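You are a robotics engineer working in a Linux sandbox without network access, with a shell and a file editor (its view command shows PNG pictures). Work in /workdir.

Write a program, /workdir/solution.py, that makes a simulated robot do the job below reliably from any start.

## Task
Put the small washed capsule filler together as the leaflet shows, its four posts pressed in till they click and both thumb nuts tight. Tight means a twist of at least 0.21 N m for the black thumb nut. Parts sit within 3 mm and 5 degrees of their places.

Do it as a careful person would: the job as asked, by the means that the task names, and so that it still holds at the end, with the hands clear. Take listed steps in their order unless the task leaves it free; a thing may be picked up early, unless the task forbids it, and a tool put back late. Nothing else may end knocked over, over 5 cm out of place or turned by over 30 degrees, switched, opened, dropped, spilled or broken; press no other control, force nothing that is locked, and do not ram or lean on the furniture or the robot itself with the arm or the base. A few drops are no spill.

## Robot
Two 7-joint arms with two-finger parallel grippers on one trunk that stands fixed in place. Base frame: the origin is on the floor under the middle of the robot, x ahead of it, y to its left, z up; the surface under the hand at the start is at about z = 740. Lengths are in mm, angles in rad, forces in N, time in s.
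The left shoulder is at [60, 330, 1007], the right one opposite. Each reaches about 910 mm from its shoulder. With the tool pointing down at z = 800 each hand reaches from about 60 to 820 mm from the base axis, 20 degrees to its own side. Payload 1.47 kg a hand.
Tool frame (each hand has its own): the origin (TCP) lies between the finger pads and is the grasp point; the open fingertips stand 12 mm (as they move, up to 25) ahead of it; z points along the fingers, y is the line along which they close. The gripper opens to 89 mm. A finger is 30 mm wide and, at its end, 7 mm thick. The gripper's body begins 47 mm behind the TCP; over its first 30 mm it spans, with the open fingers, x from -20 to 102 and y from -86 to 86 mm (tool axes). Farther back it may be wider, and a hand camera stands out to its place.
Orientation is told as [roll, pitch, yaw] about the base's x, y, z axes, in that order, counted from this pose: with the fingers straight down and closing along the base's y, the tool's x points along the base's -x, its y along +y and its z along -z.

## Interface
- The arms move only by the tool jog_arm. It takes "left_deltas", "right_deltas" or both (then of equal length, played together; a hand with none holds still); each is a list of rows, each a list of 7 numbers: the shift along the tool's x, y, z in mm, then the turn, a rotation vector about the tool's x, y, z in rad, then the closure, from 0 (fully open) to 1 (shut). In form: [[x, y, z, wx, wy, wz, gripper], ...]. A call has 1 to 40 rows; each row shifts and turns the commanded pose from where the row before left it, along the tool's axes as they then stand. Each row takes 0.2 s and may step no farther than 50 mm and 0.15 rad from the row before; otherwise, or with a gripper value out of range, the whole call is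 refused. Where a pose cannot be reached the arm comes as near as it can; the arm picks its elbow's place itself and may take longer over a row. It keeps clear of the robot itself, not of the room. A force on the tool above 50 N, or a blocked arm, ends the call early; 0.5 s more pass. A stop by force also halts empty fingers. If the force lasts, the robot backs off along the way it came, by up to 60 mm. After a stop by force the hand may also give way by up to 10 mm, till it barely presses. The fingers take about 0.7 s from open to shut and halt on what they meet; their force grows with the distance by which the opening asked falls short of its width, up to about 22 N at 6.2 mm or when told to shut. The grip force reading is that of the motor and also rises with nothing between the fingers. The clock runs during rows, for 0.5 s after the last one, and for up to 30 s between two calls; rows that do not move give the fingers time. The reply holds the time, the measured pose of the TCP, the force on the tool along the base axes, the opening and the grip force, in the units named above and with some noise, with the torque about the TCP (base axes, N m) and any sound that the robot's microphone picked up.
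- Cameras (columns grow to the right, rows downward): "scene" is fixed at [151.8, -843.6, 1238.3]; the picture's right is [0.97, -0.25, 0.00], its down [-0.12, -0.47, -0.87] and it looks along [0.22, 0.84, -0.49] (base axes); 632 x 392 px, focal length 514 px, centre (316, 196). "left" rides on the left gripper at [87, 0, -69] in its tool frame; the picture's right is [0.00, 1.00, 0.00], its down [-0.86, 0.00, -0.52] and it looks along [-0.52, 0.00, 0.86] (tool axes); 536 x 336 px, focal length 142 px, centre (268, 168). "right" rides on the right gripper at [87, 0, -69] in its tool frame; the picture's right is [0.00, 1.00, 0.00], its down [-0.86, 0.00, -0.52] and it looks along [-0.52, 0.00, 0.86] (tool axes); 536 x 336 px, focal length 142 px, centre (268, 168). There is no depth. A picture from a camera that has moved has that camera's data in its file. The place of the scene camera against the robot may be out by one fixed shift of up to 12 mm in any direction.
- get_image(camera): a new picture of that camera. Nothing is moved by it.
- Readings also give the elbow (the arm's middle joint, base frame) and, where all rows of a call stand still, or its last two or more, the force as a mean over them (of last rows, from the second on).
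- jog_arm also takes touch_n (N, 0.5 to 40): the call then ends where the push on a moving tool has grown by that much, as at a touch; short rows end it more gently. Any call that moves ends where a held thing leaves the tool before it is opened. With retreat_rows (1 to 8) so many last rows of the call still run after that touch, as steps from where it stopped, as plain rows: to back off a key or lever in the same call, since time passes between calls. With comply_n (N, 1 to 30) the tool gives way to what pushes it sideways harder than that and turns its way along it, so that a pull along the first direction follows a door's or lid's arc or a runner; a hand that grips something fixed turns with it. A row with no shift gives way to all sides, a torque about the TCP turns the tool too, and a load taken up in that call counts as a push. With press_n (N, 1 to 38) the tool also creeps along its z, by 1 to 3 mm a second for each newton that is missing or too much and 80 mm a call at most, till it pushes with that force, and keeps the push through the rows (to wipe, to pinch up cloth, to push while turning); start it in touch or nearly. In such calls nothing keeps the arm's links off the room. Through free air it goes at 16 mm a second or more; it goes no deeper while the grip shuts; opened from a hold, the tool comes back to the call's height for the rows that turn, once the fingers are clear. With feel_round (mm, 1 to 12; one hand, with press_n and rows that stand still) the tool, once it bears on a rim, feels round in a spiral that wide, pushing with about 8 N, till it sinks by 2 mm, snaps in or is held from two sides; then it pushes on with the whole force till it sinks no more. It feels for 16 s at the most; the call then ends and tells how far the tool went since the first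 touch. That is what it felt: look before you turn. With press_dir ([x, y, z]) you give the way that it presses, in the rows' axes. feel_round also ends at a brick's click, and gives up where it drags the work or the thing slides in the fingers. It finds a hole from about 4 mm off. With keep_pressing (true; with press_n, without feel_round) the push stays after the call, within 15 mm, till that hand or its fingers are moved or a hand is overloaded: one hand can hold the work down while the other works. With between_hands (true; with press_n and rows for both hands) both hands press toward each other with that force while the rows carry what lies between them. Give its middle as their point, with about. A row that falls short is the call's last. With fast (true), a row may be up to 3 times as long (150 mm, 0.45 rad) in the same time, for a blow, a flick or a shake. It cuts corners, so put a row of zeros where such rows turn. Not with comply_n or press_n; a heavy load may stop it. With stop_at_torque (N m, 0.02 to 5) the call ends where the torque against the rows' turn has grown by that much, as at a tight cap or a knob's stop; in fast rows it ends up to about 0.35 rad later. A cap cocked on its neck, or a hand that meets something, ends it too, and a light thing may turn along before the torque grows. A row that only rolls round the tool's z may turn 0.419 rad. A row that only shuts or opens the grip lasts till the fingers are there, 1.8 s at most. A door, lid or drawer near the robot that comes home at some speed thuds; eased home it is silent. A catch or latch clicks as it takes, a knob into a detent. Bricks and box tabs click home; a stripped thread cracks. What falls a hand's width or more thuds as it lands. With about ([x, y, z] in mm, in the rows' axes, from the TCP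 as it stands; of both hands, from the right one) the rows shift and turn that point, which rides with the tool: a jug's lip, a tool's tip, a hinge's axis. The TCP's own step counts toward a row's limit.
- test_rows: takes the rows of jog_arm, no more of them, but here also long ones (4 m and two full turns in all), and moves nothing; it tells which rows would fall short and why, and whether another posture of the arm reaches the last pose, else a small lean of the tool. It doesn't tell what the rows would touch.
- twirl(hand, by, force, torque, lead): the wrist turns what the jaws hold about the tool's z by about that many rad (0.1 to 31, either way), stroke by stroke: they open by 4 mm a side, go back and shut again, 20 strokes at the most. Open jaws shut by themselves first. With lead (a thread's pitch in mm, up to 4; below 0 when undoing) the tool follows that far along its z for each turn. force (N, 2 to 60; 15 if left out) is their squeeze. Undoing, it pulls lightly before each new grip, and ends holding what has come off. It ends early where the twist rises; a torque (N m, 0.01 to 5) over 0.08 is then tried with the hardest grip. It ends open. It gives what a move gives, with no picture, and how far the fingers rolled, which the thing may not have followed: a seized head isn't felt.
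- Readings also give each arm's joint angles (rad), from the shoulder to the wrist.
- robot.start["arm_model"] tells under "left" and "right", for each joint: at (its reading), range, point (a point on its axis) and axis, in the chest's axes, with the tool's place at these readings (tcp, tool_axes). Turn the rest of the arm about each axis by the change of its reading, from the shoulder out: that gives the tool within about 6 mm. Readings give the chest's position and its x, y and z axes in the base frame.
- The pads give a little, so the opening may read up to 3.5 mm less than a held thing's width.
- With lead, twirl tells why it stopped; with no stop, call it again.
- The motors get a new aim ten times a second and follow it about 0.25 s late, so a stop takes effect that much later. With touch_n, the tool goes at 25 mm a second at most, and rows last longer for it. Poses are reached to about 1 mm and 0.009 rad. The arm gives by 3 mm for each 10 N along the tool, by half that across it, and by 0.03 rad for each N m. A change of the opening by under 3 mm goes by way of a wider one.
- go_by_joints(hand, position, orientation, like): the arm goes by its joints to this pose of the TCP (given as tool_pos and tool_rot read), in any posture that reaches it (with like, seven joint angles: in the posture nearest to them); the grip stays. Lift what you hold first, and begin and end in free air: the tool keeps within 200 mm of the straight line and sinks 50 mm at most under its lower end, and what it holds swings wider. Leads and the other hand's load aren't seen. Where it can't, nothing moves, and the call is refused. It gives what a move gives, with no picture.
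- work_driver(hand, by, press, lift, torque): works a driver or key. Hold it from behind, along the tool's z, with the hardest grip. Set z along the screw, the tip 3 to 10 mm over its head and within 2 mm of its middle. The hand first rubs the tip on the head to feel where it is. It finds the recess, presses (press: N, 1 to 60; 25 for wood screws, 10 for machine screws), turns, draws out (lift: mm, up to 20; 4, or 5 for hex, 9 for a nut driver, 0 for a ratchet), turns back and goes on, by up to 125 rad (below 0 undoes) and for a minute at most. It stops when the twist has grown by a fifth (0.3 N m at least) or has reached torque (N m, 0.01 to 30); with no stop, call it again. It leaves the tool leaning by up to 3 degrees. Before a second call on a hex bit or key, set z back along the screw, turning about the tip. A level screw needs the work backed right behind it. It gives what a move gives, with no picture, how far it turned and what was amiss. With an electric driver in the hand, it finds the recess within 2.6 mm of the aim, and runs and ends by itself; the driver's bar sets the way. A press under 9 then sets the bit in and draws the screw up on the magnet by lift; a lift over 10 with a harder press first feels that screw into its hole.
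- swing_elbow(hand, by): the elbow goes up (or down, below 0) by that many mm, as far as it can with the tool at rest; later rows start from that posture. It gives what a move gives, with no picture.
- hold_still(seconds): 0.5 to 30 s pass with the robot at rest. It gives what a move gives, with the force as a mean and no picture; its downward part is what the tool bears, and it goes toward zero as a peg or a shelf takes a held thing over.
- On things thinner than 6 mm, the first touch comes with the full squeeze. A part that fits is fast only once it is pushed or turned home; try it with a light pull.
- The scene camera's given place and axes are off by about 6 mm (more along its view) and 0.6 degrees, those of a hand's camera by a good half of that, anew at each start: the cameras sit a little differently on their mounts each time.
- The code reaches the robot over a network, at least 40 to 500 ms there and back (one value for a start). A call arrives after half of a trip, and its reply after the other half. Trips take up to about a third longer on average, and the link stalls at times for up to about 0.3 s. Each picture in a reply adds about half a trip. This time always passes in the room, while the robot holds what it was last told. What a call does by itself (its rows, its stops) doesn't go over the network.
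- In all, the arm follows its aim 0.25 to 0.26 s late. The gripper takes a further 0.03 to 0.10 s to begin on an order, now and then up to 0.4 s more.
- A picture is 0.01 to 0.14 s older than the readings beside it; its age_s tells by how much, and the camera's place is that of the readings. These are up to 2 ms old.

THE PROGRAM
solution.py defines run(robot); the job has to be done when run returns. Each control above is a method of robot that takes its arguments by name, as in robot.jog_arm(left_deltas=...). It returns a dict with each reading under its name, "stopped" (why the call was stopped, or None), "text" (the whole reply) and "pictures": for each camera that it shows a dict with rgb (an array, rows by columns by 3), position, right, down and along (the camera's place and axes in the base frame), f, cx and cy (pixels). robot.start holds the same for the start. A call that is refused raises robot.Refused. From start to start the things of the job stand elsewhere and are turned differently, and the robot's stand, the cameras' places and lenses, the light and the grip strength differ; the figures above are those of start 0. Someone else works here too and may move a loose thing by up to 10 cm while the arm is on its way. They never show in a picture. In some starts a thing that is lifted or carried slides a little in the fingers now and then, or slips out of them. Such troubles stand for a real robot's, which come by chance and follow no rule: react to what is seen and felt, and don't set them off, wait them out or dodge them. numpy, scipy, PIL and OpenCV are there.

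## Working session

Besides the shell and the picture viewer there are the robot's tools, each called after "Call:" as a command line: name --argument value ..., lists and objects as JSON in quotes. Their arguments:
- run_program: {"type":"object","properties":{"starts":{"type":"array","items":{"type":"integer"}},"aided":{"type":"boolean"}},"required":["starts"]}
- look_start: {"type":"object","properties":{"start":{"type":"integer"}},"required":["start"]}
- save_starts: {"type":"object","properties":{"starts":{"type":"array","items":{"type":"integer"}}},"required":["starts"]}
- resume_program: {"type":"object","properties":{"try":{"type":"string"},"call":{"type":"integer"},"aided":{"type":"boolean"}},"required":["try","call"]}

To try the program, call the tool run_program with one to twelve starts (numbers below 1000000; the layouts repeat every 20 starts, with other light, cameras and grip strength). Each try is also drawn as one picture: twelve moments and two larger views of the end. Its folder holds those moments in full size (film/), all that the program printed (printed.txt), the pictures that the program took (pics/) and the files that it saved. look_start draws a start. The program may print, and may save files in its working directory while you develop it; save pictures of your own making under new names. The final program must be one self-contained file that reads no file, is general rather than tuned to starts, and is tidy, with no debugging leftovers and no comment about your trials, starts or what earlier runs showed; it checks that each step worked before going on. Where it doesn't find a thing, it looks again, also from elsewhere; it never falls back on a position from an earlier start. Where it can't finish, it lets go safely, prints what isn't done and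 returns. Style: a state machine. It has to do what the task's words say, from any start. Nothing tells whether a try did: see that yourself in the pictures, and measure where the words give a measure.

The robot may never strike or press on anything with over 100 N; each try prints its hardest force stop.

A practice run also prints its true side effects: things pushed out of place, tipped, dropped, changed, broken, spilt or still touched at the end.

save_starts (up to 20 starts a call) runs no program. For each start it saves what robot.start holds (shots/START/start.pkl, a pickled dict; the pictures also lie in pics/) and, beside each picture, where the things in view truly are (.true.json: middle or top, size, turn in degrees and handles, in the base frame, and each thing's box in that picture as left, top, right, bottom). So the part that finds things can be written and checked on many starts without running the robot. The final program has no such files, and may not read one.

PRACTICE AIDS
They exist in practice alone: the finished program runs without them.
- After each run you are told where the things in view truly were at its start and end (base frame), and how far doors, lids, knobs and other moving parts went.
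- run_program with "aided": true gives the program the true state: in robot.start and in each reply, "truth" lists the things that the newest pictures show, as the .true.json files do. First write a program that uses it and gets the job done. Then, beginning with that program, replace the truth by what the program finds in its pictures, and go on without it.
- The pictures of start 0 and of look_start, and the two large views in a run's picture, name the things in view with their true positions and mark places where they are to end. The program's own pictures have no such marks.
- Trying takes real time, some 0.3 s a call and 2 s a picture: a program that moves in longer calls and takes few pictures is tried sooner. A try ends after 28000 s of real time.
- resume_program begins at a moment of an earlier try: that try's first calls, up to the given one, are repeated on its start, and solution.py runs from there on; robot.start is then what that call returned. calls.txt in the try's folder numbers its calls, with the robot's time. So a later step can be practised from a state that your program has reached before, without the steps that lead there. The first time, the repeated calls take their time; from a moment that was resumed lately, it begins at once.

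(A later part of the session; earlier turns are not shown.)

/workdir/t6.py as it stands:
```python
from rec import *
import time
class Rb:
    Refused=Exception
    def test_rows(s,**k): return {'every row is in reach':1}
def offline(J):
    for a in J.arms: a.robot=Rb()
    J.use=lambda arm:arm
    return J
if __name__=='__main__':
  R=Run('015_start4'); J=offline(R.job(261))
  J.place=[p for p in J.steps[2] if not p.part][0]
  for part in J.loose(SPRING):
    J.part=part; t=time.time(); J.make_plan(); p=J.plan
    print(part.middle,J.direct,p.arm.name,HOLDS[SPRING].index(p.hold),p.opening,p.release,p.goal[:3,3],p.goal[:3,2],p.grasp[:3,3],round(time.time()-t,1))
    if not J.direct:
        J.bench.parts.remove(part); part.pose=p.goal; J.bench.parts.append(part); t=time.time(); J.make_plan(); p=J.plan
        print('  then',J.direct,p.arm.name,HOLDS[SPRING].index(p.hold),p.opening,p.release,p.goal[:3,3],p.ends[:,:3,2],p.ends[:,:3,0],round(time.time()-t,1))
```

```bash
cd /workdir && ls && wc -l src/*.py && cat build.sh
```

```text
L
S
__pycache__
a_.py
b_.py
build.sh
cases.py
core.py
dbg.py
dev.json
dev_tail.py
dims.py
drops.py
e1.py
ed.py
fit0.py
g.png
leaflets.pkl
lib0.py
lib1.py
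mount0.pkl
mounts.pkl
o1.txt
o2.txt
off.py
pics
rec.py
resume.txt
runs
shots
sn.py
solution.py
src
start0
t1.py
t10.py
t11.py
t2.py
t3.py
t4.py
t5.py
t6.py
t7.py
t8.py
t9.py
v
v1.py
viz.py
xp.py
   123 src/a_head.py
   152 src/b_solids.py
   164 src/c_parts.py
   304 src/d_vision.py
    69 src/e_search.py
   273 src/f_bench.py
   241 src/g_arm.py
   294 src/h_plan.py
   733 src/i_job.py
  2353 total
#!/bin/sh
cd /workdir && cat src/[a-z]_*.py > core.py && python3 -m py_compile core.py || exit 1
case "$1" in dev) cat core.py dev_tail.py > solution.py;; final) cp core.py solution.py;; esac
```

```bash
cd /workdir && diff -u /tmp/src_bak_035 src | head -300; cat dbg.py; cat rec.py
```

```text
diff -u /tmp/src_bak_035/h_plan.py src/h_plan.py
--- /tmp/src_bak_035/h_plan.py	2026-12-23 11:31:12.376397493 +0000
+++ src/h_plan.py	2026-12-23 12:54:58.286452003 +0000
@@ -25,6 +25,7 @@
 NUT_START = STUD_TOP - 7
 CAPPED = DECK + MIDDLE_PLATE.height + CAPPING_PLATE.height
 TIGHT = 0.3
+CARD_LEAN = 0.12
 
 
 def leaflet_steps():
@@ -105,7 +106,8 @@
     WASHER: [hold(14.6, (0, 0, -5), yaw=PI / 8), hold(14.6, (0, 0, -2), 0.8, yaw=PI / 8)] + PINCHES,
     NUT: standing_holds(13.4, 8, 11) + leaning_holds(26.8, 10.5, (0.5, 0.8, 1.1, 1.57), (8, 4), (0, -4, 4, -9, 9))
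     + leaning_holds(26.8, 10.5, (2.55,), (2.8,), (12,)),
-    CARD: [hold(70, (aside, 0, z), cost) for aside in (-5, 5) for z, cost in ((28, 0), (39, 1))]
+    CARD: [hold(70, (aside, 0, z), cost + 5 * abs(lean), lean) for lean in (0, -CARD_LEAN, CARD_LEAN)
+           for aside in (-5, 5) for z, cost in ((28, 0), (39, 1))]
     + lying_holds(70, 3.6, (47,), (47, 35)),
     TAMPER: [hold(12, (0, 0, z), cost, lean, PI / 2)
              for z, cost, lean in ((16, 0, 0), (22, 0.6, 0), (26, 1.5, -0.35), (26, 1.5, 0.35))]
diff -u /tmp/src_bak_035/i_job.py src/i_job.py
--- /tmp/src_bak_035/i_job.py	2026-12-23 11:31:12.378061921 +0000
+++ src/i_job.py	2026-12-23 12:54:58.285510942 +0000
@@ -12,6 +12,7 @@
     CARRY = enum.auto()
     SEAT = enum.auto()
     PUSH_HOME = enum.auto()
+    WEDGE = enum.auto()
     CHECK = enum.auto()
     SET_DOWN = enum.auto()
     RUN_NUTS_DOWN = enum.auto()
@@ -32,6 +33,7 @@
 SURE = 0.9
 BASE_PLAY = np.array([2.5, 2.5, 0.3, 0.002, 0.002, 0.025])
 IN_PLACE = np.array([0.8, 0.8, 3, 0.01, 0.01, 0.01])
+IN_SLOT = np.array([0.3, 0.8, 0.3, 0.002, 0.002, 0.015])
 IN_HAND = np.array([0.7, 0.4, 4, 0.01, 0.03, 0.01])
 IN_HAND_BROAD = np.array([3, 0.5, 4, 0.01, 0.06, 0.01])
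 
@@ -191,9 +193,26 @@
                 return seen
         return None
 
+    def look_at_card(self, card):
+        """The card as it shows from above and from both its ends: upright, or leaning on a side of its slot."""
+        def leaning(angle):
+            return card.pose @ shift(-5 * angle, 0, 0) @ about_y(angle)
+
+        eyes = turned(self.base.pose, [(0, 0, 135), (-20, 75, 120), (-20, -75, 120)]) + card.middle
+        views = [view for eye in eyes for view in self.look_from(eye, card.middle)]
+        self.refit_base(views)
+        others = self.bench.prisms(card)
+        fits = [examine(CARD, leaning(angle), views, others, IN_SLOT) for angle in (-CARD_LEAN, 0, CARD_LEAN)]
+        seen = max(fits, key=lambda fit: fit.merit + snugness(CARD, fit.pose, views, others))
+        if seen.merit < 0.7 * CARD.faint:
+            return None
+        aside = placed(inv(card.pose) @ seen.pose, (0, 0, 48))[0]
+        card.pose, card.racked = leaning(np.clip(aside / 43, -CARD_LEAN, CARD_LEAN)), True
+        return card
+
     def lies_in(self, place, part):
         off = placed(inv(self.base.pose @ place.pose), part.middle) - place.shape.middle
-        level = abs(part.pose[2, 2]) > np.cos(15 / (place.shape.size + 100))
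+        level = abs(part.pose[2, 2]) > np.cos(12 / (place.shape.size + 95))
         return level and norm(off[:2]) < 3 and off[2] < place.slack
 
     def settle_in(self, place, part):
@@ -480,7 +499,7 @@
                 break
         else:
             raise Mishap(f"the {place.shape.name} does not go in")
-        return State.PUSH_HOME if place.shape is POST else self.let_go()
+        return {POST: State.PUSH_HOME, CARD: State.WEDGE}.get(place.shape) or self.let_go()
 
     def line_up(self):
         """Brings the load right over what guides it.  If it touches early, it has slid down in the fingers."""
@@ -539,6 +558,15 @@
         self.bears_at(self.place.entry)
         raise Mishap("the post does not click in")
 
+    def wedge(self):
+        """Turns the card until its ends bear on opposite sides of the wide slot, in which it would lean otherwise."""
+        arm = self.arm
+        foot = upright(arm.load_pose)
+        turn = arm.rows(arm.route([foot @ about_z(0.055) @ inv(foot) @ arm.pose], 2, 0.015))
+        arm.press_down(2, rows=3)
+        arm.jog(turn)
+        return self.let_go()
+
     def rise(self, margin=15):
         """Goes straight up until all of the hand is over the skyline, slowly at first."""
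         arm = self.arm
@@ -556,7 +584,7 @@
                 return self.settle_in(place, part)
             part.racked, place.part, self.doubted = True, None, None
             raise Mishap("the post has not clicked in")
-        seen = self.look_at_place(place)
+        seen = self.look_at_card(part) if place.shape is CARD else self.look_at_place(place)
         if seen and self.lies_in(place, seen):
             return self.settle_in(place, part)
         place.part = None
from rec import *
from t6 import offline
import time
def why(J,part,only=None):
    P=Planner(part,J.bench,J.arms,[]); out=[]
    for i,w in enumerate(HOLDS[part.shape]):
        best=None
        for tool in squared_up(part)@np.array(part.shape.symmetries())@w.grip:
            if tool[2,2]<-0.5 and abs(tool[2,1])<(0.14 if part.shape.turns>2 else 0.6):
                st=min(a.strain(tool) for a in J.arms); pts=placed(tool,gripper_skin(w.width+5.4)); g=P.room.solids.gaps(pts,steep=4); g=g.min(0) if g.ndim>1 else g
                c=(np.isfinite(st),round(g.min(),1),gripper_skin(w.width+5.4)[g.argmin()].round().astype(int).tolist(),pts[g.argmin()].round().astype(int).tolist())
                best=max(best,c) if best else c
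        if best: out.append((best[0],best[1],i,*best[2:]))
    for o in sorted(out,reverse=True)[:only or 5]: print('    ',*o)
def show(J):
    t=time.time(); p=J.make_plan()
    if p is None: print('  NONE',round(time.time()-t,1)); return
    print('  ','direct' if J.direct else 'VIA',p.arm.name,HOLDS[J.part.shape].index(p.hold),'cost',round(p.hold.cost,1),p.opening,p.release,'goal',p.goal[:3,3],p.goal[:3,2],'toolz',p.ends[:,:3,2].round(2).tolist(),round(time.time()-t,1)); return p
def truth(R,n,name):
    c={(tuple(x['centre']),x['yaw'],x['tilt']) for m in R.images() if n-16<m<=n for x in (lambda t:(t['things'] if isinstance(t,dict) else t) or [])(R.call(m)[2].get('truth')) if name in x['name']}
    return sorted(c)
# offline access to recorded runs
import pickle, glob, re, sys, numpy as np, cv2, core
from core import *
from off import draw
from viz import grid
np.set_printoptions(suppress=True,linewidth=200,precision=2)
SH={s.name:s for s in vars(core).values() if isinstance(s,Shape)}
core.Arm.clicked=False; core.Job.doubted=None; core.Job.found=None; core.Job.searches=0; core.Arm.twisted=False
def oldview(path):
    d=pickle.load(open(path,'rb')); v=View(dict(rgb=np.zeros((336,536,3)),f=d['focal'],cx=0,cy=0),d['pose'],[(Prism(*p),q) for p,q in d['blinds']])
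    v.image,v.centre,v.path=cv2.imdecode(d['image'],-1).astype(np.float32)/16,d['centre'],path; v.rgb=np.clip(v.image,0,255).astype(np.uint8); return v
class U(pickle.Unpickler):
    def persistent_load(s,i): return SH[i[1]] if i[0]=='shape' else getattr(core,i[1]) if i[0]=='class' else oldview(i[1]) if i[0]=='view' else None
class Run:
    def __init__(s,name):
        s.dir=glob.glob(f'/workdir/runs/{name}')[0]; s.calls=[]; f=open(s.dir+'/rec.pkl','rb')
        while True:
            try: s.calls.append(pickle.load(f))
            except Exception: break
        s.log=open(s.dir+'/log.txt').read().splitlines()
        m=re.match(r'\[(\d+)',s.log[0]); s.first=int(m.group(1))
        s.jobs=sorted(int(re.findall(r'job_(\d+)',p)[0]) for p in glob.glob(s.dir+'/job_*.pkl'))
    def call(s,n): return s.calls[n-s.first]
    def job(s,n):
        k=max([j for j in s.jobs if j<=n] or [s.jobs[0]]); return U(open(f'{s.dir}/job_{k}.pkl','rb')).load()[0]
    def view(s,n,job=None):
        name,k,r=s.call(n); job=job or s.job(n); c=k['camera']; p=dict(r['pictures'][c]); p['rgb']=cv2.imdecode(p['rgb'],1)
        if c=='scene': return View(p,camera_pose(p))
        arm=job.arms[HANDS.index(c)]; m=n
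        while not (c+'_tool_pos' in s.call(m)[2]): m-=1
        arm.note(s.call(m)[2]); v=arm.view(p); v.tool=arm.pose; v.width=arm.width; v.rgb=p['rgb']; t=r.get('truth'); v.truth=t['things'] if isinstance(t,dict) else t
        return v
    def images(s): return [i+s.first for i,c in enumerate(s.calls) if c[0]=='get_image']
    def lines(s,pat): return [(int(re.match(r'\[(\d+)',l).group(1)),l) for l in s.log if re.search(pat,l) and l.startswith('[')]
def crop(v,p,r=28,s=6,gamma=1):
    u=np.clip(v.project(np.array(p,float)).round().astype(int),0,np.array(v.rgb.shape[1::-1])); im=cv2.copyMakeBorder(v.rgb,r,r,r,r,cv2.BORDER_CONSTANT)
    return 255*(cv2.resize(im[u[1]:u[1]+2*r,u[0]:u[0]+2*r],None,fx=s,fy=s,interpolation=cv2.INTER_CUBIC)/255)**gamma
```

```bash
cd /workdir && cat src/i_job.py
```

```text
# ---------------------------------------------------------------- the job

class State(enum.Enum):
    FIND_BOARD = enum.auto()
    CALIBRATE = enum.auto()
    SURVEY = enum.auto()
    CHOOSE = enum.auto()
    SEARCH = enum.auto()
    APPROACH = enum.auto()
    SHOVE = enum.auto()
    PICK = enum.auto()
    CARRY = enum.auto()
    SEAT = enum.auto()
    PUSH_HOME = enum.auto()
    WEDGE = enum.auto()
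    CHECK = enum.auto()
    SET_DOWN = enum.auto()
    RUN_NUTS_DOWN = enum.auto()
    TIGHTEN = enum.auto()
    RECOVER = enum.auto()
    GIVE_UP = enum.auto()
    WITHDRAW = enum.auto()
    END = enum.auto()


TABLE_HEIGHT = 740.0
MOST_SETBACKS = 12
SURVEY_SPOTS = [(x * (-1) ** row - 30, y) for row, y in enumerate(range(-390, 251, 160)) for x in (-140, 0, 140)]
SEARCH_AREA = ((20, -20, 0), (235, 470))
# Along the plate that is looked at: the spot aimed at, and the wrist's winding and leans.
CALIBRATION_VIEWS = [(50, 0.3, 0.0, 0.3), (-50, 0.5, -0.25, 0.0), (0, 1.3, 0.35, -0.1), (45, 2.2, -0.35, 0.2),
                     (-30, 3.0, 0.0, 0.0)]
SURE = 0.9
BASE_PLAY = np.array([2.5, 2.5, 0.3, 0.002, 0.002, 0.025])
IN_PLACE = np.array([0.8, 0.8, 3, 0.01, 0.01, 0.01])
IN_SLOT = np.array([0.3, 0.8, 0.3, 0.002, 0.002, 0.015])
IN_HAND = np.array([0.7, 0.4, 4, 0.01, 0.03, 0.01])
IN_HAND_BROAD = np.array([3, 0.5, 4, 0.01, 0.06, 0.01])


class Job:
    """The state machine.  Each state is the method of its name, and returns the next state."""

    def __init__(self, robot):
        self.robot = robot
        self.arms = [Arm(robot, name) for name in HANDS]
        self.steps = leaflet_steps()
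        self.bench = self.base = self.place = self.part = self.plan = self.aim = None
        self.lost_at = self.found = self.doubted = None
        self.direct = self.nuts_tight = False
        self.setbacks = self.misses = self.searches = 0
        self.shunned, self.stations, self.as_surveyed, self.retaken, self.dismissed = [], [], [], [], []

    def run(self, state=State.FIND_BOARD):
        while state is not State.END:
            try:
                state = getattr(self, state.name.lower())()
            except (Mishap, self.robot.Refused) as mishap:
                print(f"{state.name.lower()}: {mishap}")
                self.setbacks += 1
                if self.setbacks > MOST_SETBACKS + 2:
                    self.report()
                    return
                state = State.RECOVER

    @property
    def places(self):
        return [place for step in self.steps for place in step]

    def loose(self, shape):
        seated = [place.part for place in self.places]
        return [part for part in self.bench.of_shape(shape) if part not in seated]

    def use(self, arm):
        """Gives the work to this arm, once the other is out of its way and it is itself in a good posture."""
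        if arm is not self.arm:
            self.arm.travel(self.arm.home, self.bench.room())
            self.arm = arm
        if (arm.tangled or arm.twisted) and not arm.load:
            arm.travel(arm.home, self.bench.room())
            arm.unwind()
        return arm

    def lose(self, at):
        """Begins the search for a part that was last at this point."""
        self.lost_at, self.found, self.searches = at, None, 0

    def dismiss(self, part):
        """Strikes off a part that is not where it was taken to be; a search that is under way goes on."""
        self.bench.parts = [other for other in self.bench.parts if other is not part]
        self.dismissed.append(part.middle)
        if self.lost_at is None:
            self.lose(part.middle)

    # -- looking

    def look_from(self, eye, at=None, arms=None, like=None):
        """A view from about this place, with whichever arm and turn of the wrist gets there most easily.

        If it can be, the point to look at is in the picture, and the wrist is turned as for the pose it is like."""
        def cost(arm, pose):
            camera = pose @ arm.mount
            _, down, along = placed(inv(camera), eye - UP if at is None else at)
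            return arm.strain(pose) + 0.4 * abs(arm.winding(pose) - arm.winding(arm.pose if like is None else like)) \
                + 0.02 * (camera[2, 3] - eye[2]) + 2 * (arm is not self.arm) + 2 * (down < -0.95 * along)

        room, options = self.bench.room(), []
        for arm in arms or ([self.arm] if self.arm.load else self.arms):
            poses = [arm.viewpoint(eye, pointing_down((0, 0, 0), yaw), room) for yaw in np.arange(24) * PI / 12]
            costs = [cost(arm, pose) for pose in poses]
            options += [(costs[k], arm, poses[k]) for k in np.argsort(costs)[:9:3] if np.isfinite(costs[k])]
        for _, arm, pose in sorted(options, key=lambda option: option[0]):
            if self.use(arm).reaches(raised(pose, 30), pose):
                arm.travel(pose, room)
                return [arm.look()]
        return []

    def scout(self, spots, height, at=None):
        """Views from this high above the board over each of these spots."""
        z = self.bench.board_top + height
        return [view for spot in spots for view in self.look_from(np.array([spot[0], spot[1], z]), at)]

    def elsewhere(self):
        """A level direction that is another one after each setback."""
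        return about_z(2.4 * self.setbacks)[:3, 0]

    def tour(self):
        """Views of the whole bench, each with the arm that took it; after a setback from somewhat other places."""
        aside = 70 * min(self.setbacks, 1) * self.elsewhere()
        spots = placed(self.bench.board.pose, [(x, y, 0) for x, y in SURVEY_SPOTS]) + aside
        return [(self.arm, view) for spot in spots[::-self.arm.side] for view in self.scout([spot], 195)]

    def look_again(self, stations):
        """New views from places of the first tour, which know what has changed there besides the parts moved since."""
        room, views = self.bench.room(), []
        then, now = self.as_surveyed, self.bench.parts
        moved = [item for some, others in ((then, now), (now, then)) for thing in some
                 if not any(thing.is_about_at(other) for other in others) for item in thing.prisms]
        small = [item for thing in now if thing.shape.turns > 2 for item in thing.prisms]
        for arm, earlier in sorted(stations, key=lambda station: station[0] is not self.arm):
            tool = earlier.pose @ inv(arm.mount)
            if room.overlap(placed(tool, gripper_skin(OPEN))).max() < -4:
                self.use(arm).travel(tool, room, OPEN)
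                arm.settle(tool, within=1.0)
                views.append(arm.look())
                views[-1].compare(earlier, self.bench.board_top, moved, small)
        return views

    def identify(self, shape, views, centre, half, floors, count):
        """Adds to the bench up to so many things of this shape; a doubtful one is first looked at from close by."""
        for thing in self.bench.search(shape, views, centre, half, floors, count + 3, self.dismissed, count):
            if count > 0 and thing.merit > 0.6 * shape.faint and self.bench.could_lie(thing):
                self.bench.parts.append(thing)
                eye = thing.middle + (shape.size + 100) * UP
                count -= thing.is_clear or self.bench.confirm(
                    thing, self.look_from(eye) + self.look_from(eye + (-50, 40, 0), thing.middle) + self.retaken)

    def refit_base(self, views):
        """Follows the base, which stands loose and may have shifted, and with it all that is seated on it."""
        seated = [self.base] + [place.part for place in self.places if place.part]
        plates = [place for place in self.places if place.part and place.shape in PLATES]
        filler = stacked(tuple((place.shape, place.pose[2, 3]) for place in plates))
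        others = self.bench.prisms(self.base, *(place.part for place in plates))

        def drift(fit):
            ends = [(x, y, 0) for x, y in STUD_SPOTS]
            return norm((placed(fit.pose, ends) - placed(self.base.pose, ends))[:, :2]).max()

        seen = examine(filler, self.base.pose, views, others, BASE_PLAY)
        if seen.merit < filler.faint or drift(seen) > 1.7:
            views = views + self.scout(placed(self.base.pose, [(0, -60, 0), (0, 60, 0)]), 215)
            seen = examine(filler, self.base.pose, views, others, 2 * BASE_PLAY)
        if seen.merit < (filler.faint if drift(seen) < 3 else SURE):
            poses = likely_poses(filler, np.eye(4), views, self.base.middle, (150, 150), [self.base.pose[2, 3]], 3)
            poses = (pose for pose in poses if abs(heading(inv(self.base.pose) @ pose)) < PI / 2)
            seen = max([seen] + [examine(filler, pose, views, self.bench.prisms(*seated), BASE_PLAY)
                                 for pose in itertools.islice(poses, 6)], key=merit_of)
        if seen.merit < (0.7 if drift(seen) < 3 else 1) * filler.faint:
            raise Mishap("the base is not to be seen")
        change = level_at(seen.pose, self.base.pose[2, 3]) @ inv(self.base.pose)
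        for thing in seated:
            thing.pose = change @ thing.pose

    def look_at_place(self, place):
        """The part in a place as it shows from the hand and from above, and if it does not, from aside as well."""
        views = [self.arm.look()] + self.look_from(place.part.middle + 135 * UP)
        self.refit_base(views)
        for aside in (None, (-70, 50, 140), (-70, -50, 140)):
            views += self.look_from(place.part.middle + aside, place.part.middle) if aside else []
            seen = examine(place.shape, place.part.pose, views, self.bench.prisms(place.part), IN_PLACE)
            if seen.merit > 0.7 * place.shape.faint:
                return seen
        return None

    def look_at_card(self, card):
        """The card as it shows from above and from both its ends: upright, or leaning on a side of its slot."""
        def leaning(angle):
            return card.pose @ shift(-5 * angle, 0, 0) @ about_y(angle)

        eyes = turned(self.base.pose, [(0, 0, 135), (-20, 75, 120), (-20, -75, 120)]) + card.middle
        views = [view for eye in eyes for view in self.look_from(eye, card.middle)]
        self.refit_base(views)
        others = self.bench.prisms(card)
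        fits = [examine(CARD, leaning(angle), views, others, IN_SLOT) for angle in (-CARD_LEAN, 0, CARD_LEAN)]
        seen = max(fits, key=lambda fit: fit.merit + snugness(CARD, fit.pose, views, others))
        if seen.merit < 0.7 * CARD.faint:
            return None
        aside = placed(inv(card.pose) @ seen.pose, (0, 0, 48))[0]
        card.pose, card.racked = leaning(np.clip(aside / 43, -CARD_LEAN, CARD_LEAN)), True
        return card

    def lies_in(self, place, part):
        off = placed(inv(self.base.pose @ place.pose), part.middle) - place.shape.middle
        level = abs(part.pose[2, 2]) > np.cos(12 / (place.shape.size + 95))
        return level and norm(off[:2]) < 3 and off[2] < place.slack

    def settle_in(self, place, part):
        """Notes that a part is in its place."""
        part.pose, part.racked, place.part = self.base.pose @ place.pose, False, part
        self.lost_at = self.found = self.doubted = None
        self.setbacks, self.misses, self.shunned, self.dismissed = 0, 0, [], []
        print(f"{place.shape.name} in place")
        return State.CHOOSE

    # -- states: getting to know the bench

    def find_board(self):
        pictures = self.robot.start["pictures"]
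        if self.setbacks:
            for arm in self.arms:
                arm.move(pointing_down((380 + 20 * self.setbacks, 190 * arm.side, 1080), 0.4 * arm.side))
            pictures = {name: self.robot.get_image(camera=name)["pictures"][name] for name in pictures}
        views = [View(pictures["scene"], camera_pose(pictures["scene"]))]
        views += [arm.view(pictures[arm.name]) for arm in self.arms]
        poses = likely_poses(KIT, np.eye(4), views, (450, 0), (400, 600), [TABLE_HEIGHT], cell=5)
        kits = [examine(KIT, pose, views, [], np.array((8, 8, 5, 0.003, 0.003, 0.04)))
                for pose in itertools.islice(poses, 1)]
        if not kits or kits[0].merit < KIT.faint:
            raise Mishap("the board with the parts is not to be seen")
        self.bench = Bench(level_at(kits[0].pose, TABLE_HEIGHT))
        return State.CALIBRATE

    def calibrate(self):
        """Finds each camera's true pose on its hand, from views of a plate."""
        shape, racked = RACKED[(1, 0, 2)[self.setbacks % 3]]
        pose = self.bench.board.pose @ racked
        for arm in self.arms:
            arm.unwind()
        for arm in self.arms:
            room, views, tools = self.bench.room(), [], []
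            for along, winding, roll, pitch in CALIBRATION_VIEWS:
                aim = placed(pose, (0, along, shape.prisms[0].high))
                yaw = arm.bearing(pointing_down(aim, 0)) + arm.side * winding
                attitude = about_z(yaw) @ about_y(pitch) @ about_x(arm.side * roll) @ DOWN
                target = arm.viewpoint(aim - 155 * turned(attitude, (-0.25, 0, 0.97)), attitude, room)
                target = room.over(target, arm.cloud(), 25)
                if self.use(arm).reaches(raised(target, 30), target):
                    arm.travel(target, room)
                    views.append(arm.look())
                    tools.append(arm.pose)
            if len(views) < 3:
                raise Mishap(f"the {arm.name} camera does not get over the {shape.name}")
            mount, fitted = fit_mount(shape, pose, views, tools, arm.mount)
            for view, tool in zip(views, tools):
                view.pose = tool @ mount
            if evidence(shape, fitted, views, [])[0] < 0.4:
                raise Mishap(f"the {arm.name} camera's views of the {shape.name} do not agree")
            arm.mount, pose = mount, level_at(fitted, pose[2, 3])
        return State.SURVEY

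    def survey(self):
        self.stations = self.tour()
        views = [view for _, view in self.stations]
        self.bench.take_stock(views)
        centre, half = placed(self.bench.board.pose, SEARCH_AREA[0]), SEARCH_AREA[1]
        wanted = [BASE] + [place.shape for place in self.places]
        for shape in sorted(dict.fromkeys(wanted), key=lambda shape: -shape.size):
            missing = wanted.count(shape) - len(self.bench.of_shape(shape))
            if missing:
                self.identify(shape, views, centre, half, self.bench.ground, missing)
        if not self.bench.of_shape(BASE):
            raise Mishap("the base is not to be seen")
        self.base = self.bench.of_shape(BASE)[0]
        self.base.pose = level_at(self.base.pose, self.bench.board_top)
        self.as_surveyed, self.setbacks = [replace(part) for part in self.bench.parts], 0
        for view in views:
            view.cache.clear()
        return State.CHOOSE

    def search_views(self):
        """The views for one more search, and its area.

        First what has changed around where the part was last, then that spot from close by, then what has changed
< truncated lines 295-415 >
...acks += 1
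        return State.CHOOSE

    def pick(self):
        arm, part, plan = self.arm, self.part, self.plan
        held = inv(plan.hold.grip)
        depth = tip_depth(plan.hold.width) - placed(held, part.shape.skin)[:, 2].min()
        before = plan.grasp @ shift(0, 0, -depth - 8)
        self.shunned.append(plan.grasp)
        self.retaken = []
        arm.travel(before, self.bench.room(), plan.opening)
        arm.settle(before, (0, 0, 20), within=0.7)
        if plan.hold in PINCHES:
            arm.probe(raised(plan.grasp, -5), touch=3)
            arm.jog(arm.rows(arm.route([raised(arm.pose, -2)], 2)))
        elif not arm.probe(plan.grasp, touch=4, step=3):
            arm.settle(plan.grasp, (0, 0, 20), within=1.0)
        elif distance(arm.pose, plan.grasp) > 3:
            raise Mishap(f"the fingers met something above the {part.shape.name}")
        else:
            arm.move(raised(arm.pose, 0.7))
        if part.shape is WASHER:
            arm.ease_onto(plan.hold.width)
            gripped = arm.pose
            arm.move(raised(gripped, 12), step=4)
            arm.shut()
        else:
            arm.shut()
            gripped = arm.pose
        if not -4.5 < arm.width - plan.hold.width < 3:
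            arm.open_to(plan.opening)
            part.racked, part.fumbles = False, part.fumbles + 1
            if part.fumbles > 2 and not part.is_clear:
                self.dismiss(part)
            raise Mishap(f"the fingers did not get hold of the {part.shape.name}")
        x, _, z = (inv(gripped) @ plan.grasp)[:3, 3]
        arm.load, arm.clicked = Thing(part.shape, shift(x, 0, z * (plan.hold not in PINCHES)) @ held), False
        self.bench.parts.remove(part)
        self.lost_at = self.found = None
        self.aim = inv(self.base.pose) @ plan.goal
        arm.move(raised(gripped, 27), step=7)
        return State.CARRY if self.direct else State.SET_DOWN

    def tool_for(self, z):
        """The tool's pose that has the load over its place, with the load's underside at this height in the base."""
        return self.base.pose @ moved_to(self.aim, (*self.aim[:2, 3], z)) @ inv(self.arm.load.pose)

    def load_height(self):
        return (inv(self.base.pose) @ self.arm.load_pose)[2, 3]

    def refit_load(self, view):
        """Finds how a plate lies in the fingers by now."""
        arm, shape = self.arm, self.arm.load.shape
        spread = IN_HAND_BROAD if shape.turns == 2 else IN_HAND
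        seen = examine(shape, arm.load_pose, [view.without(shape)], [], spread, arm.pose)
        if shape.turns == 2 and seen.merit > max(shape.faint, 0.7):
            arm.load.pose = inv(arm.pose) @ seen.pose

    def carry(self):
        """Brings the part near its place, and there sees afresh how it is held and where the base stands."""
        arm, room = self.arm, self.bench.room()
        aside = turned(self.base.pose, (-106 if arm.load.shape in PLATES else 0, 0, 0))
        hover = shift(*aside) @ self.tool_for(self.place.entry + 28)
        if (hover @ arm.mount)[2, 2] > -0.6:
            self.refit_base(self.look_from(self.base.middle + 170 * UP))
            return State.SEAT
        arm.travel(room.over(hover, arm.cloud(), 14), room)
        view = arm.look()
        self.refit_load(view)
        self.refit_base([view])
        return State.SEAT

    def seat(self):
        """Lowers the part onto what guides it and lets it go.  Where it sticks it is pushed, then felt into its way."""
        arm, place = self.arm, self.place
        arm.clicked = False
        self.line_up()
        for _ in range(4):
            way = self.load_height() - self.aim[2, 3] + (1 if place.drop < 8 else 0)
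            if way <= 0 or not arm.probe(raised(arm.pose, -way), place.touch) or arm.clicked:
                break
            if not (self.gives_way() or self.feels_its_way()):
                raise Mishap(f"the {place.shape.name} does not find its way")
            if self.is_down():
                break
        else:
            raise Mishap(f"the {place.shape.name} does not go in")
        return {POST: State.PUSH_HOME, CARD: State.WEDGE}.get(place.shape) or self.let_go()

    def line_up(self):
        """Brings the load right over what guides it.  If it touches early, it has slid down in the fingers."""
        arm, entry = self.arm, self.place.entry
        arm.travel(self.tool_for(entry + 28), self.bench.room())
        if arm.probe(self.tool_for(entry + 4), self.place.touch, step=4):
            self.bears_at(entry)
            arm.move(self.tool_for(entry + 4), step=5)
        arm.settle(self.tool_for(entry + 4), arm.load.pose[:3, 3])

    def bears_at(self, height):
        """Notes that the load, however it has slid in the fingers, is now at this height."""
        self.arm.load.pose = inv(self.arm.pose) @ raised(self.arm.load_pose, height - self.load_height())

    def is_down(self):
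        return self.arm.clicked or self.load_height() - self.place.pose[2, 3] < self.place.drop

    def gives_way(self):
        """Presses the load down, and tells whether that got it any further."""
        before = self.load_height()
        self.arm.press_down(self.place.touch + 2)
        return self.is_down() or before - self.load_height() > 2

    def feels_its_way(self):
        """Feels round with the load, and tells whether it sank in."""
        arm, before = self.arm, self.load_height()
        if before > self.place.entry - 2:
            arm.move(raised(arm.pose, 2))
            arm.settle(self.tool_for(before + 2), arm.load.pose[:3, 3], within=0.8)
        arm.press_down(self.place.touch + 2, rows=3, feel_round=4)
        sunk = before - self.load_height()
        if arm.clicked or sunk > (2 if "it sank" in arm.stopped else 4.5):
            return True
        self.bears_at(before)
        return False

    def let_go(self):
        """Leaves the load in the place."""
        self.arm.open_to(self.plan.release)
        self.doubted = self.place.part = Thing(self.place.shape, self.base.pose @ self.place.pose)
        self.bench.parts.append(self.doubted)
        self.rise(35)
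        return State.CHECK

    def push_home(self):
        """Presses a post until it clicks.  Should it slide up between the fingers instead, the palm takes over.

        One that is held aslant and does not click is left standing, to be taken again from above."""
        arm = self.arm
        from_above = tilt(arm.pose @ DOWN) < 0.3
        for force in (13, 25 if from_above else 16):
            if not arm.clicked:
                arm.press_down(force)
        if arm.clicked or not from_above:
            return self.let_go()
        self.bears_at(self.place.entry)
        raise Mishap("the post does not click in")

    def wedge(self):
        """Turns the card until its ends bear on opposite sides of the wide slot, in which it would lean otherwise."""
        arm = self.arm
        foot = upright(arm.load_pose)
        turn = arm.rows(arm.route([foot @ about_z(0.055) @ inv(foot) @ arm.pose], 2, 0.015))
        arm.press_down(2, rows=3)
        arm.jog(turn)
        return self.let_go()

    def rise(self, margin=15):
        """Goes straight up until all of the hand is over the skyline, slowly at first."""
        arm = self.arm
        clear = self.bench.room().over(arm.pose, arm.cloud(), margin)
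        slow = raised(arm.pose, min(distance(arm.pose, clear), 40))
        if not arm.jog(arm.rows(arm.route([slow], 8))):
            arm.wait()
        arm.move(clear, step=25)

    def check(self):
        """Looks whether the part is in its place.  For a post, the click tells."""
        place, part = self.place, self.place.part
        if place.shape is POST:
            if self.arm.clicked:
                return self.settle_in(place, part)
            part.racked, place.part, self.doubted = True, None, None
            raise Mishap("the post has not clicked in")
        seen = self.look_at_card(part) if place.shape is CARD else self.look_at_place(place)
        if seen and self.lies_in(place, seen):
            return self.settle_in(place, part)
        place.part = None
        raise Mishap(f"the {place.shape.name} does not show in its place")

    def set_down(self):
        """Puts the load on the free spot planned for it, or else back where it was taken, to take it afresh."""
        arm = self.arm
        goal = self.part.pose if self.direct or self.misses else self.plan.goal
        arm.travel(raised(goal, 30) @ inv(arm.load.pose), self.bench.room())
        arm.probe(raised(goal, 15) @ inv(arm.load.pose), touch=3, step=4)
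        arm.settle(raised(goal, 15) @ inv(arm.load.pose), arm.load.pose[:3, 3])
        arm.probe(raised(arm.pose, -25), touch=3)
        self.part.pose, self.part.racked = goal, self.part.racked and goal is self.part.pose
        arm.open_to(self.plan.release)
        self.bench.parts.append(self.part)
        self.rise()
        self.setbacks, self.misses = self.setbacks + 1, 0
        return State.CHOOSE

    # -- states: the thumb nuts

    @property
    def nuts(self):
        return [place for place in self.places if place.shape is NUT]

    def over_nut(self, nut):
        """Goes over a nut on its stud and sees where the base stands; returns the hold for turning the nut."""
        grips = [(arm, nut.pose @ about_z(yaw) @ SCREWING.grip) for arm in self.arms for yaw in np.arange(24) * PI / 12]
        grips.sort(key=lambda entry: entry[0].strain(entry[1]) + 0.2 * (entry[0] is not self.arm)
                   + 0.1 * abs(entry[0].winding(entry[1]) - PI))
        grip = next((grip for arm, grip in grips[::6] if self.use(arm).reaches(raised(grip, 80), grip)), None)
        if grip is None:
            raise Mishap("a thumb nut is out of reach")
        way = replace(SCREWING, grip=inv(nut.pose) @ grip)
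        self.arm.travel(raised(grip, 60), self.bench.room(), SCREWING.width + 12)
        self.refit_base([self.arm.look()] + self.look_from(nut.middle + 135 * UP, arms=[self.arm], like=grip))
        return way

    def feel_nut(self, place, way):
        """Feels for a nut's top with the shut fingers; returns how far the nut is above its seat."""
        arm, nut = self.arm, place.part
        on_top = moved_to(nut.pose @ way.grip, placed(nut.pose, (0, 0, NUT.height + tip_depth(0))))
        arm.travel(raised(on_top, 9), self.bench.room(), 0)
        arm.settle(raised(on_top, 9), within=1.5)
        if not arm.probe(raised(on_top, -9), touch=2, step=1.5):
            place.part = None
            raise Mishap("a thumb nut is not on its stud")
        arm.press_down(3, rows=3)
        nut.pose = raised(nut.pose, arm.pose[2, 3] - on_top[2, 3])
        arm.move(raised(arm.pose, 12), step=6)
        return (inv(self.base.pose) @ nut.pose)[2, 3] - NUT_SEAT

    def take_nut(self, nut, way):
        grip = nut.pose @ way.grip
        self.arm.travel(raised(grip, 22), self.bench.room(), way.width + 10)
        self.arm.settle(raised(grip, 22), within=1.0)
        if self.arm.probe(grip, touch=4, step=3):
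            raise Mishap("the fingers met something above a thumb nut")
        self.arm.settle(grip)

    def run_nuts_down(self):
        """Both nuts go nearly down first: one alone would lever the long plate up at its other end."""
        for place in self.nuts:
            for spins_left in (2, 1, 0):
                way = self.over_nut(place.part)
                gap = self.feel_nut(place, way)
                if 0 < gap < 1.6 or not spins_left:
                    break
                self.take_nut(place.part, way)
                sunk = self.arm.spin(2 * PI * (gap - 0.8) / THREAD_PITCH, way.width + 10)
                place.part.pose = raised(place.part.pose, -sunk)
                self.rise()
            if not -0.8 < gap < 2.5:
                raise Mishap("a thumb nut does not run down")
        return State.TIGHTEN

    def tighten(self):
        """Tightens the nuts by turns, until one of them is found still tight after the other."""
        for count, place in enumerate(self.nuts[::-1] * 3):
            self.take_nut(place.part, self.over_nut(place.part))
            turned_by = self.arm.tighten(TIGHT)
            place.part.pose = self.base.pose @ moved_to(place.pose, (*place.pose[:2, 3], NUT_SEAT))
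            self.rise()
            if count >= 2 and turned_by < 0.8:
                print("thumb nuts tight")
                self.nuts_tight, self.setbacks = True, 0
                return State.CHOOSE
        raise Mishap("the thumb nuts do not stay tight")

    # -- states: mishaps and the end

    def recover(self):
        arm = self.arm
        if not self.as_surveyed:
            return State.FIND_BOARD if self.setbacks <= MOST_SETBACKS else State.WITHDRAW
        if arm.load and arm.width < 3:
            self.note_drop(Thing(arm.load.shape, arm.load_pose).middle)
            arm.open_to(40)
        if arm.load and arm.is_held_down() and self.load_height() < self.place.entry + 2:
            print(f"the {self.place.shape.name} is caught on what guides it")
            return self.let_go()
        self.rise()
        if self.setbacks > MOST_SETBACKS:
            return State.GIVE_UP
        if arm.load:
            return self.try_again()
        return State.CHECK if self.doubted and self.doubted is self.place.part else State.CHOOSE

    def note_drop(self, at):
        """A part that was lost right over where it came from or where it belongs is first looked for there."""
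        self.lose(at)
        self.misses = 0
        in_place = Thing(self.part.shape, self.base.pose @ self.place.pose, racked=self.part.shape is POST)
        for guess, reach in ((in_place, 5), (self.part, 10)):
            if not self.found and norm((guess.middle - at)[:2]) < reach:
                self.found = guess
                self.bench.parts.append(guess)

    def try_again(self):
        """After a miss, a round part is taken to have swung in the fingers: one way, the other, then farther."""
        arm, shape = self.arm, self.arm.load.shape
        self.misses += 1
        if not self.direct or self.misses > (5 if shape is POST else 3):
            return State.SET_DOWN
        if shape not in PLATES:
            swing = 4.2 * (self.misses - 1) * (-1) ** self.misses * unit(np.cross(arm.pose[:3, 1], UP))
            arm.load.pose = inv(arm.pose) @ shift(*swing) @ arm.load_pose
        return State.CARRY

    def give_up(self):
        return State.SET_DOWN if self.arm.load else State.WITHDRAW

    def withdraw(self):
        if self.bench:
            self.arm.travel(self.arm.home, self.bench.room(), OPEN)
        self.report()
        return State.END

    def report(self):
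        left = [place.shape.name for place in self.places if not place.part] + ["tightening"] * (not self.nuts_tight)
        print("not done: " + ", ".join(left) if left else "the filler is together")


def run(robot):
    Job(robot).run()
```

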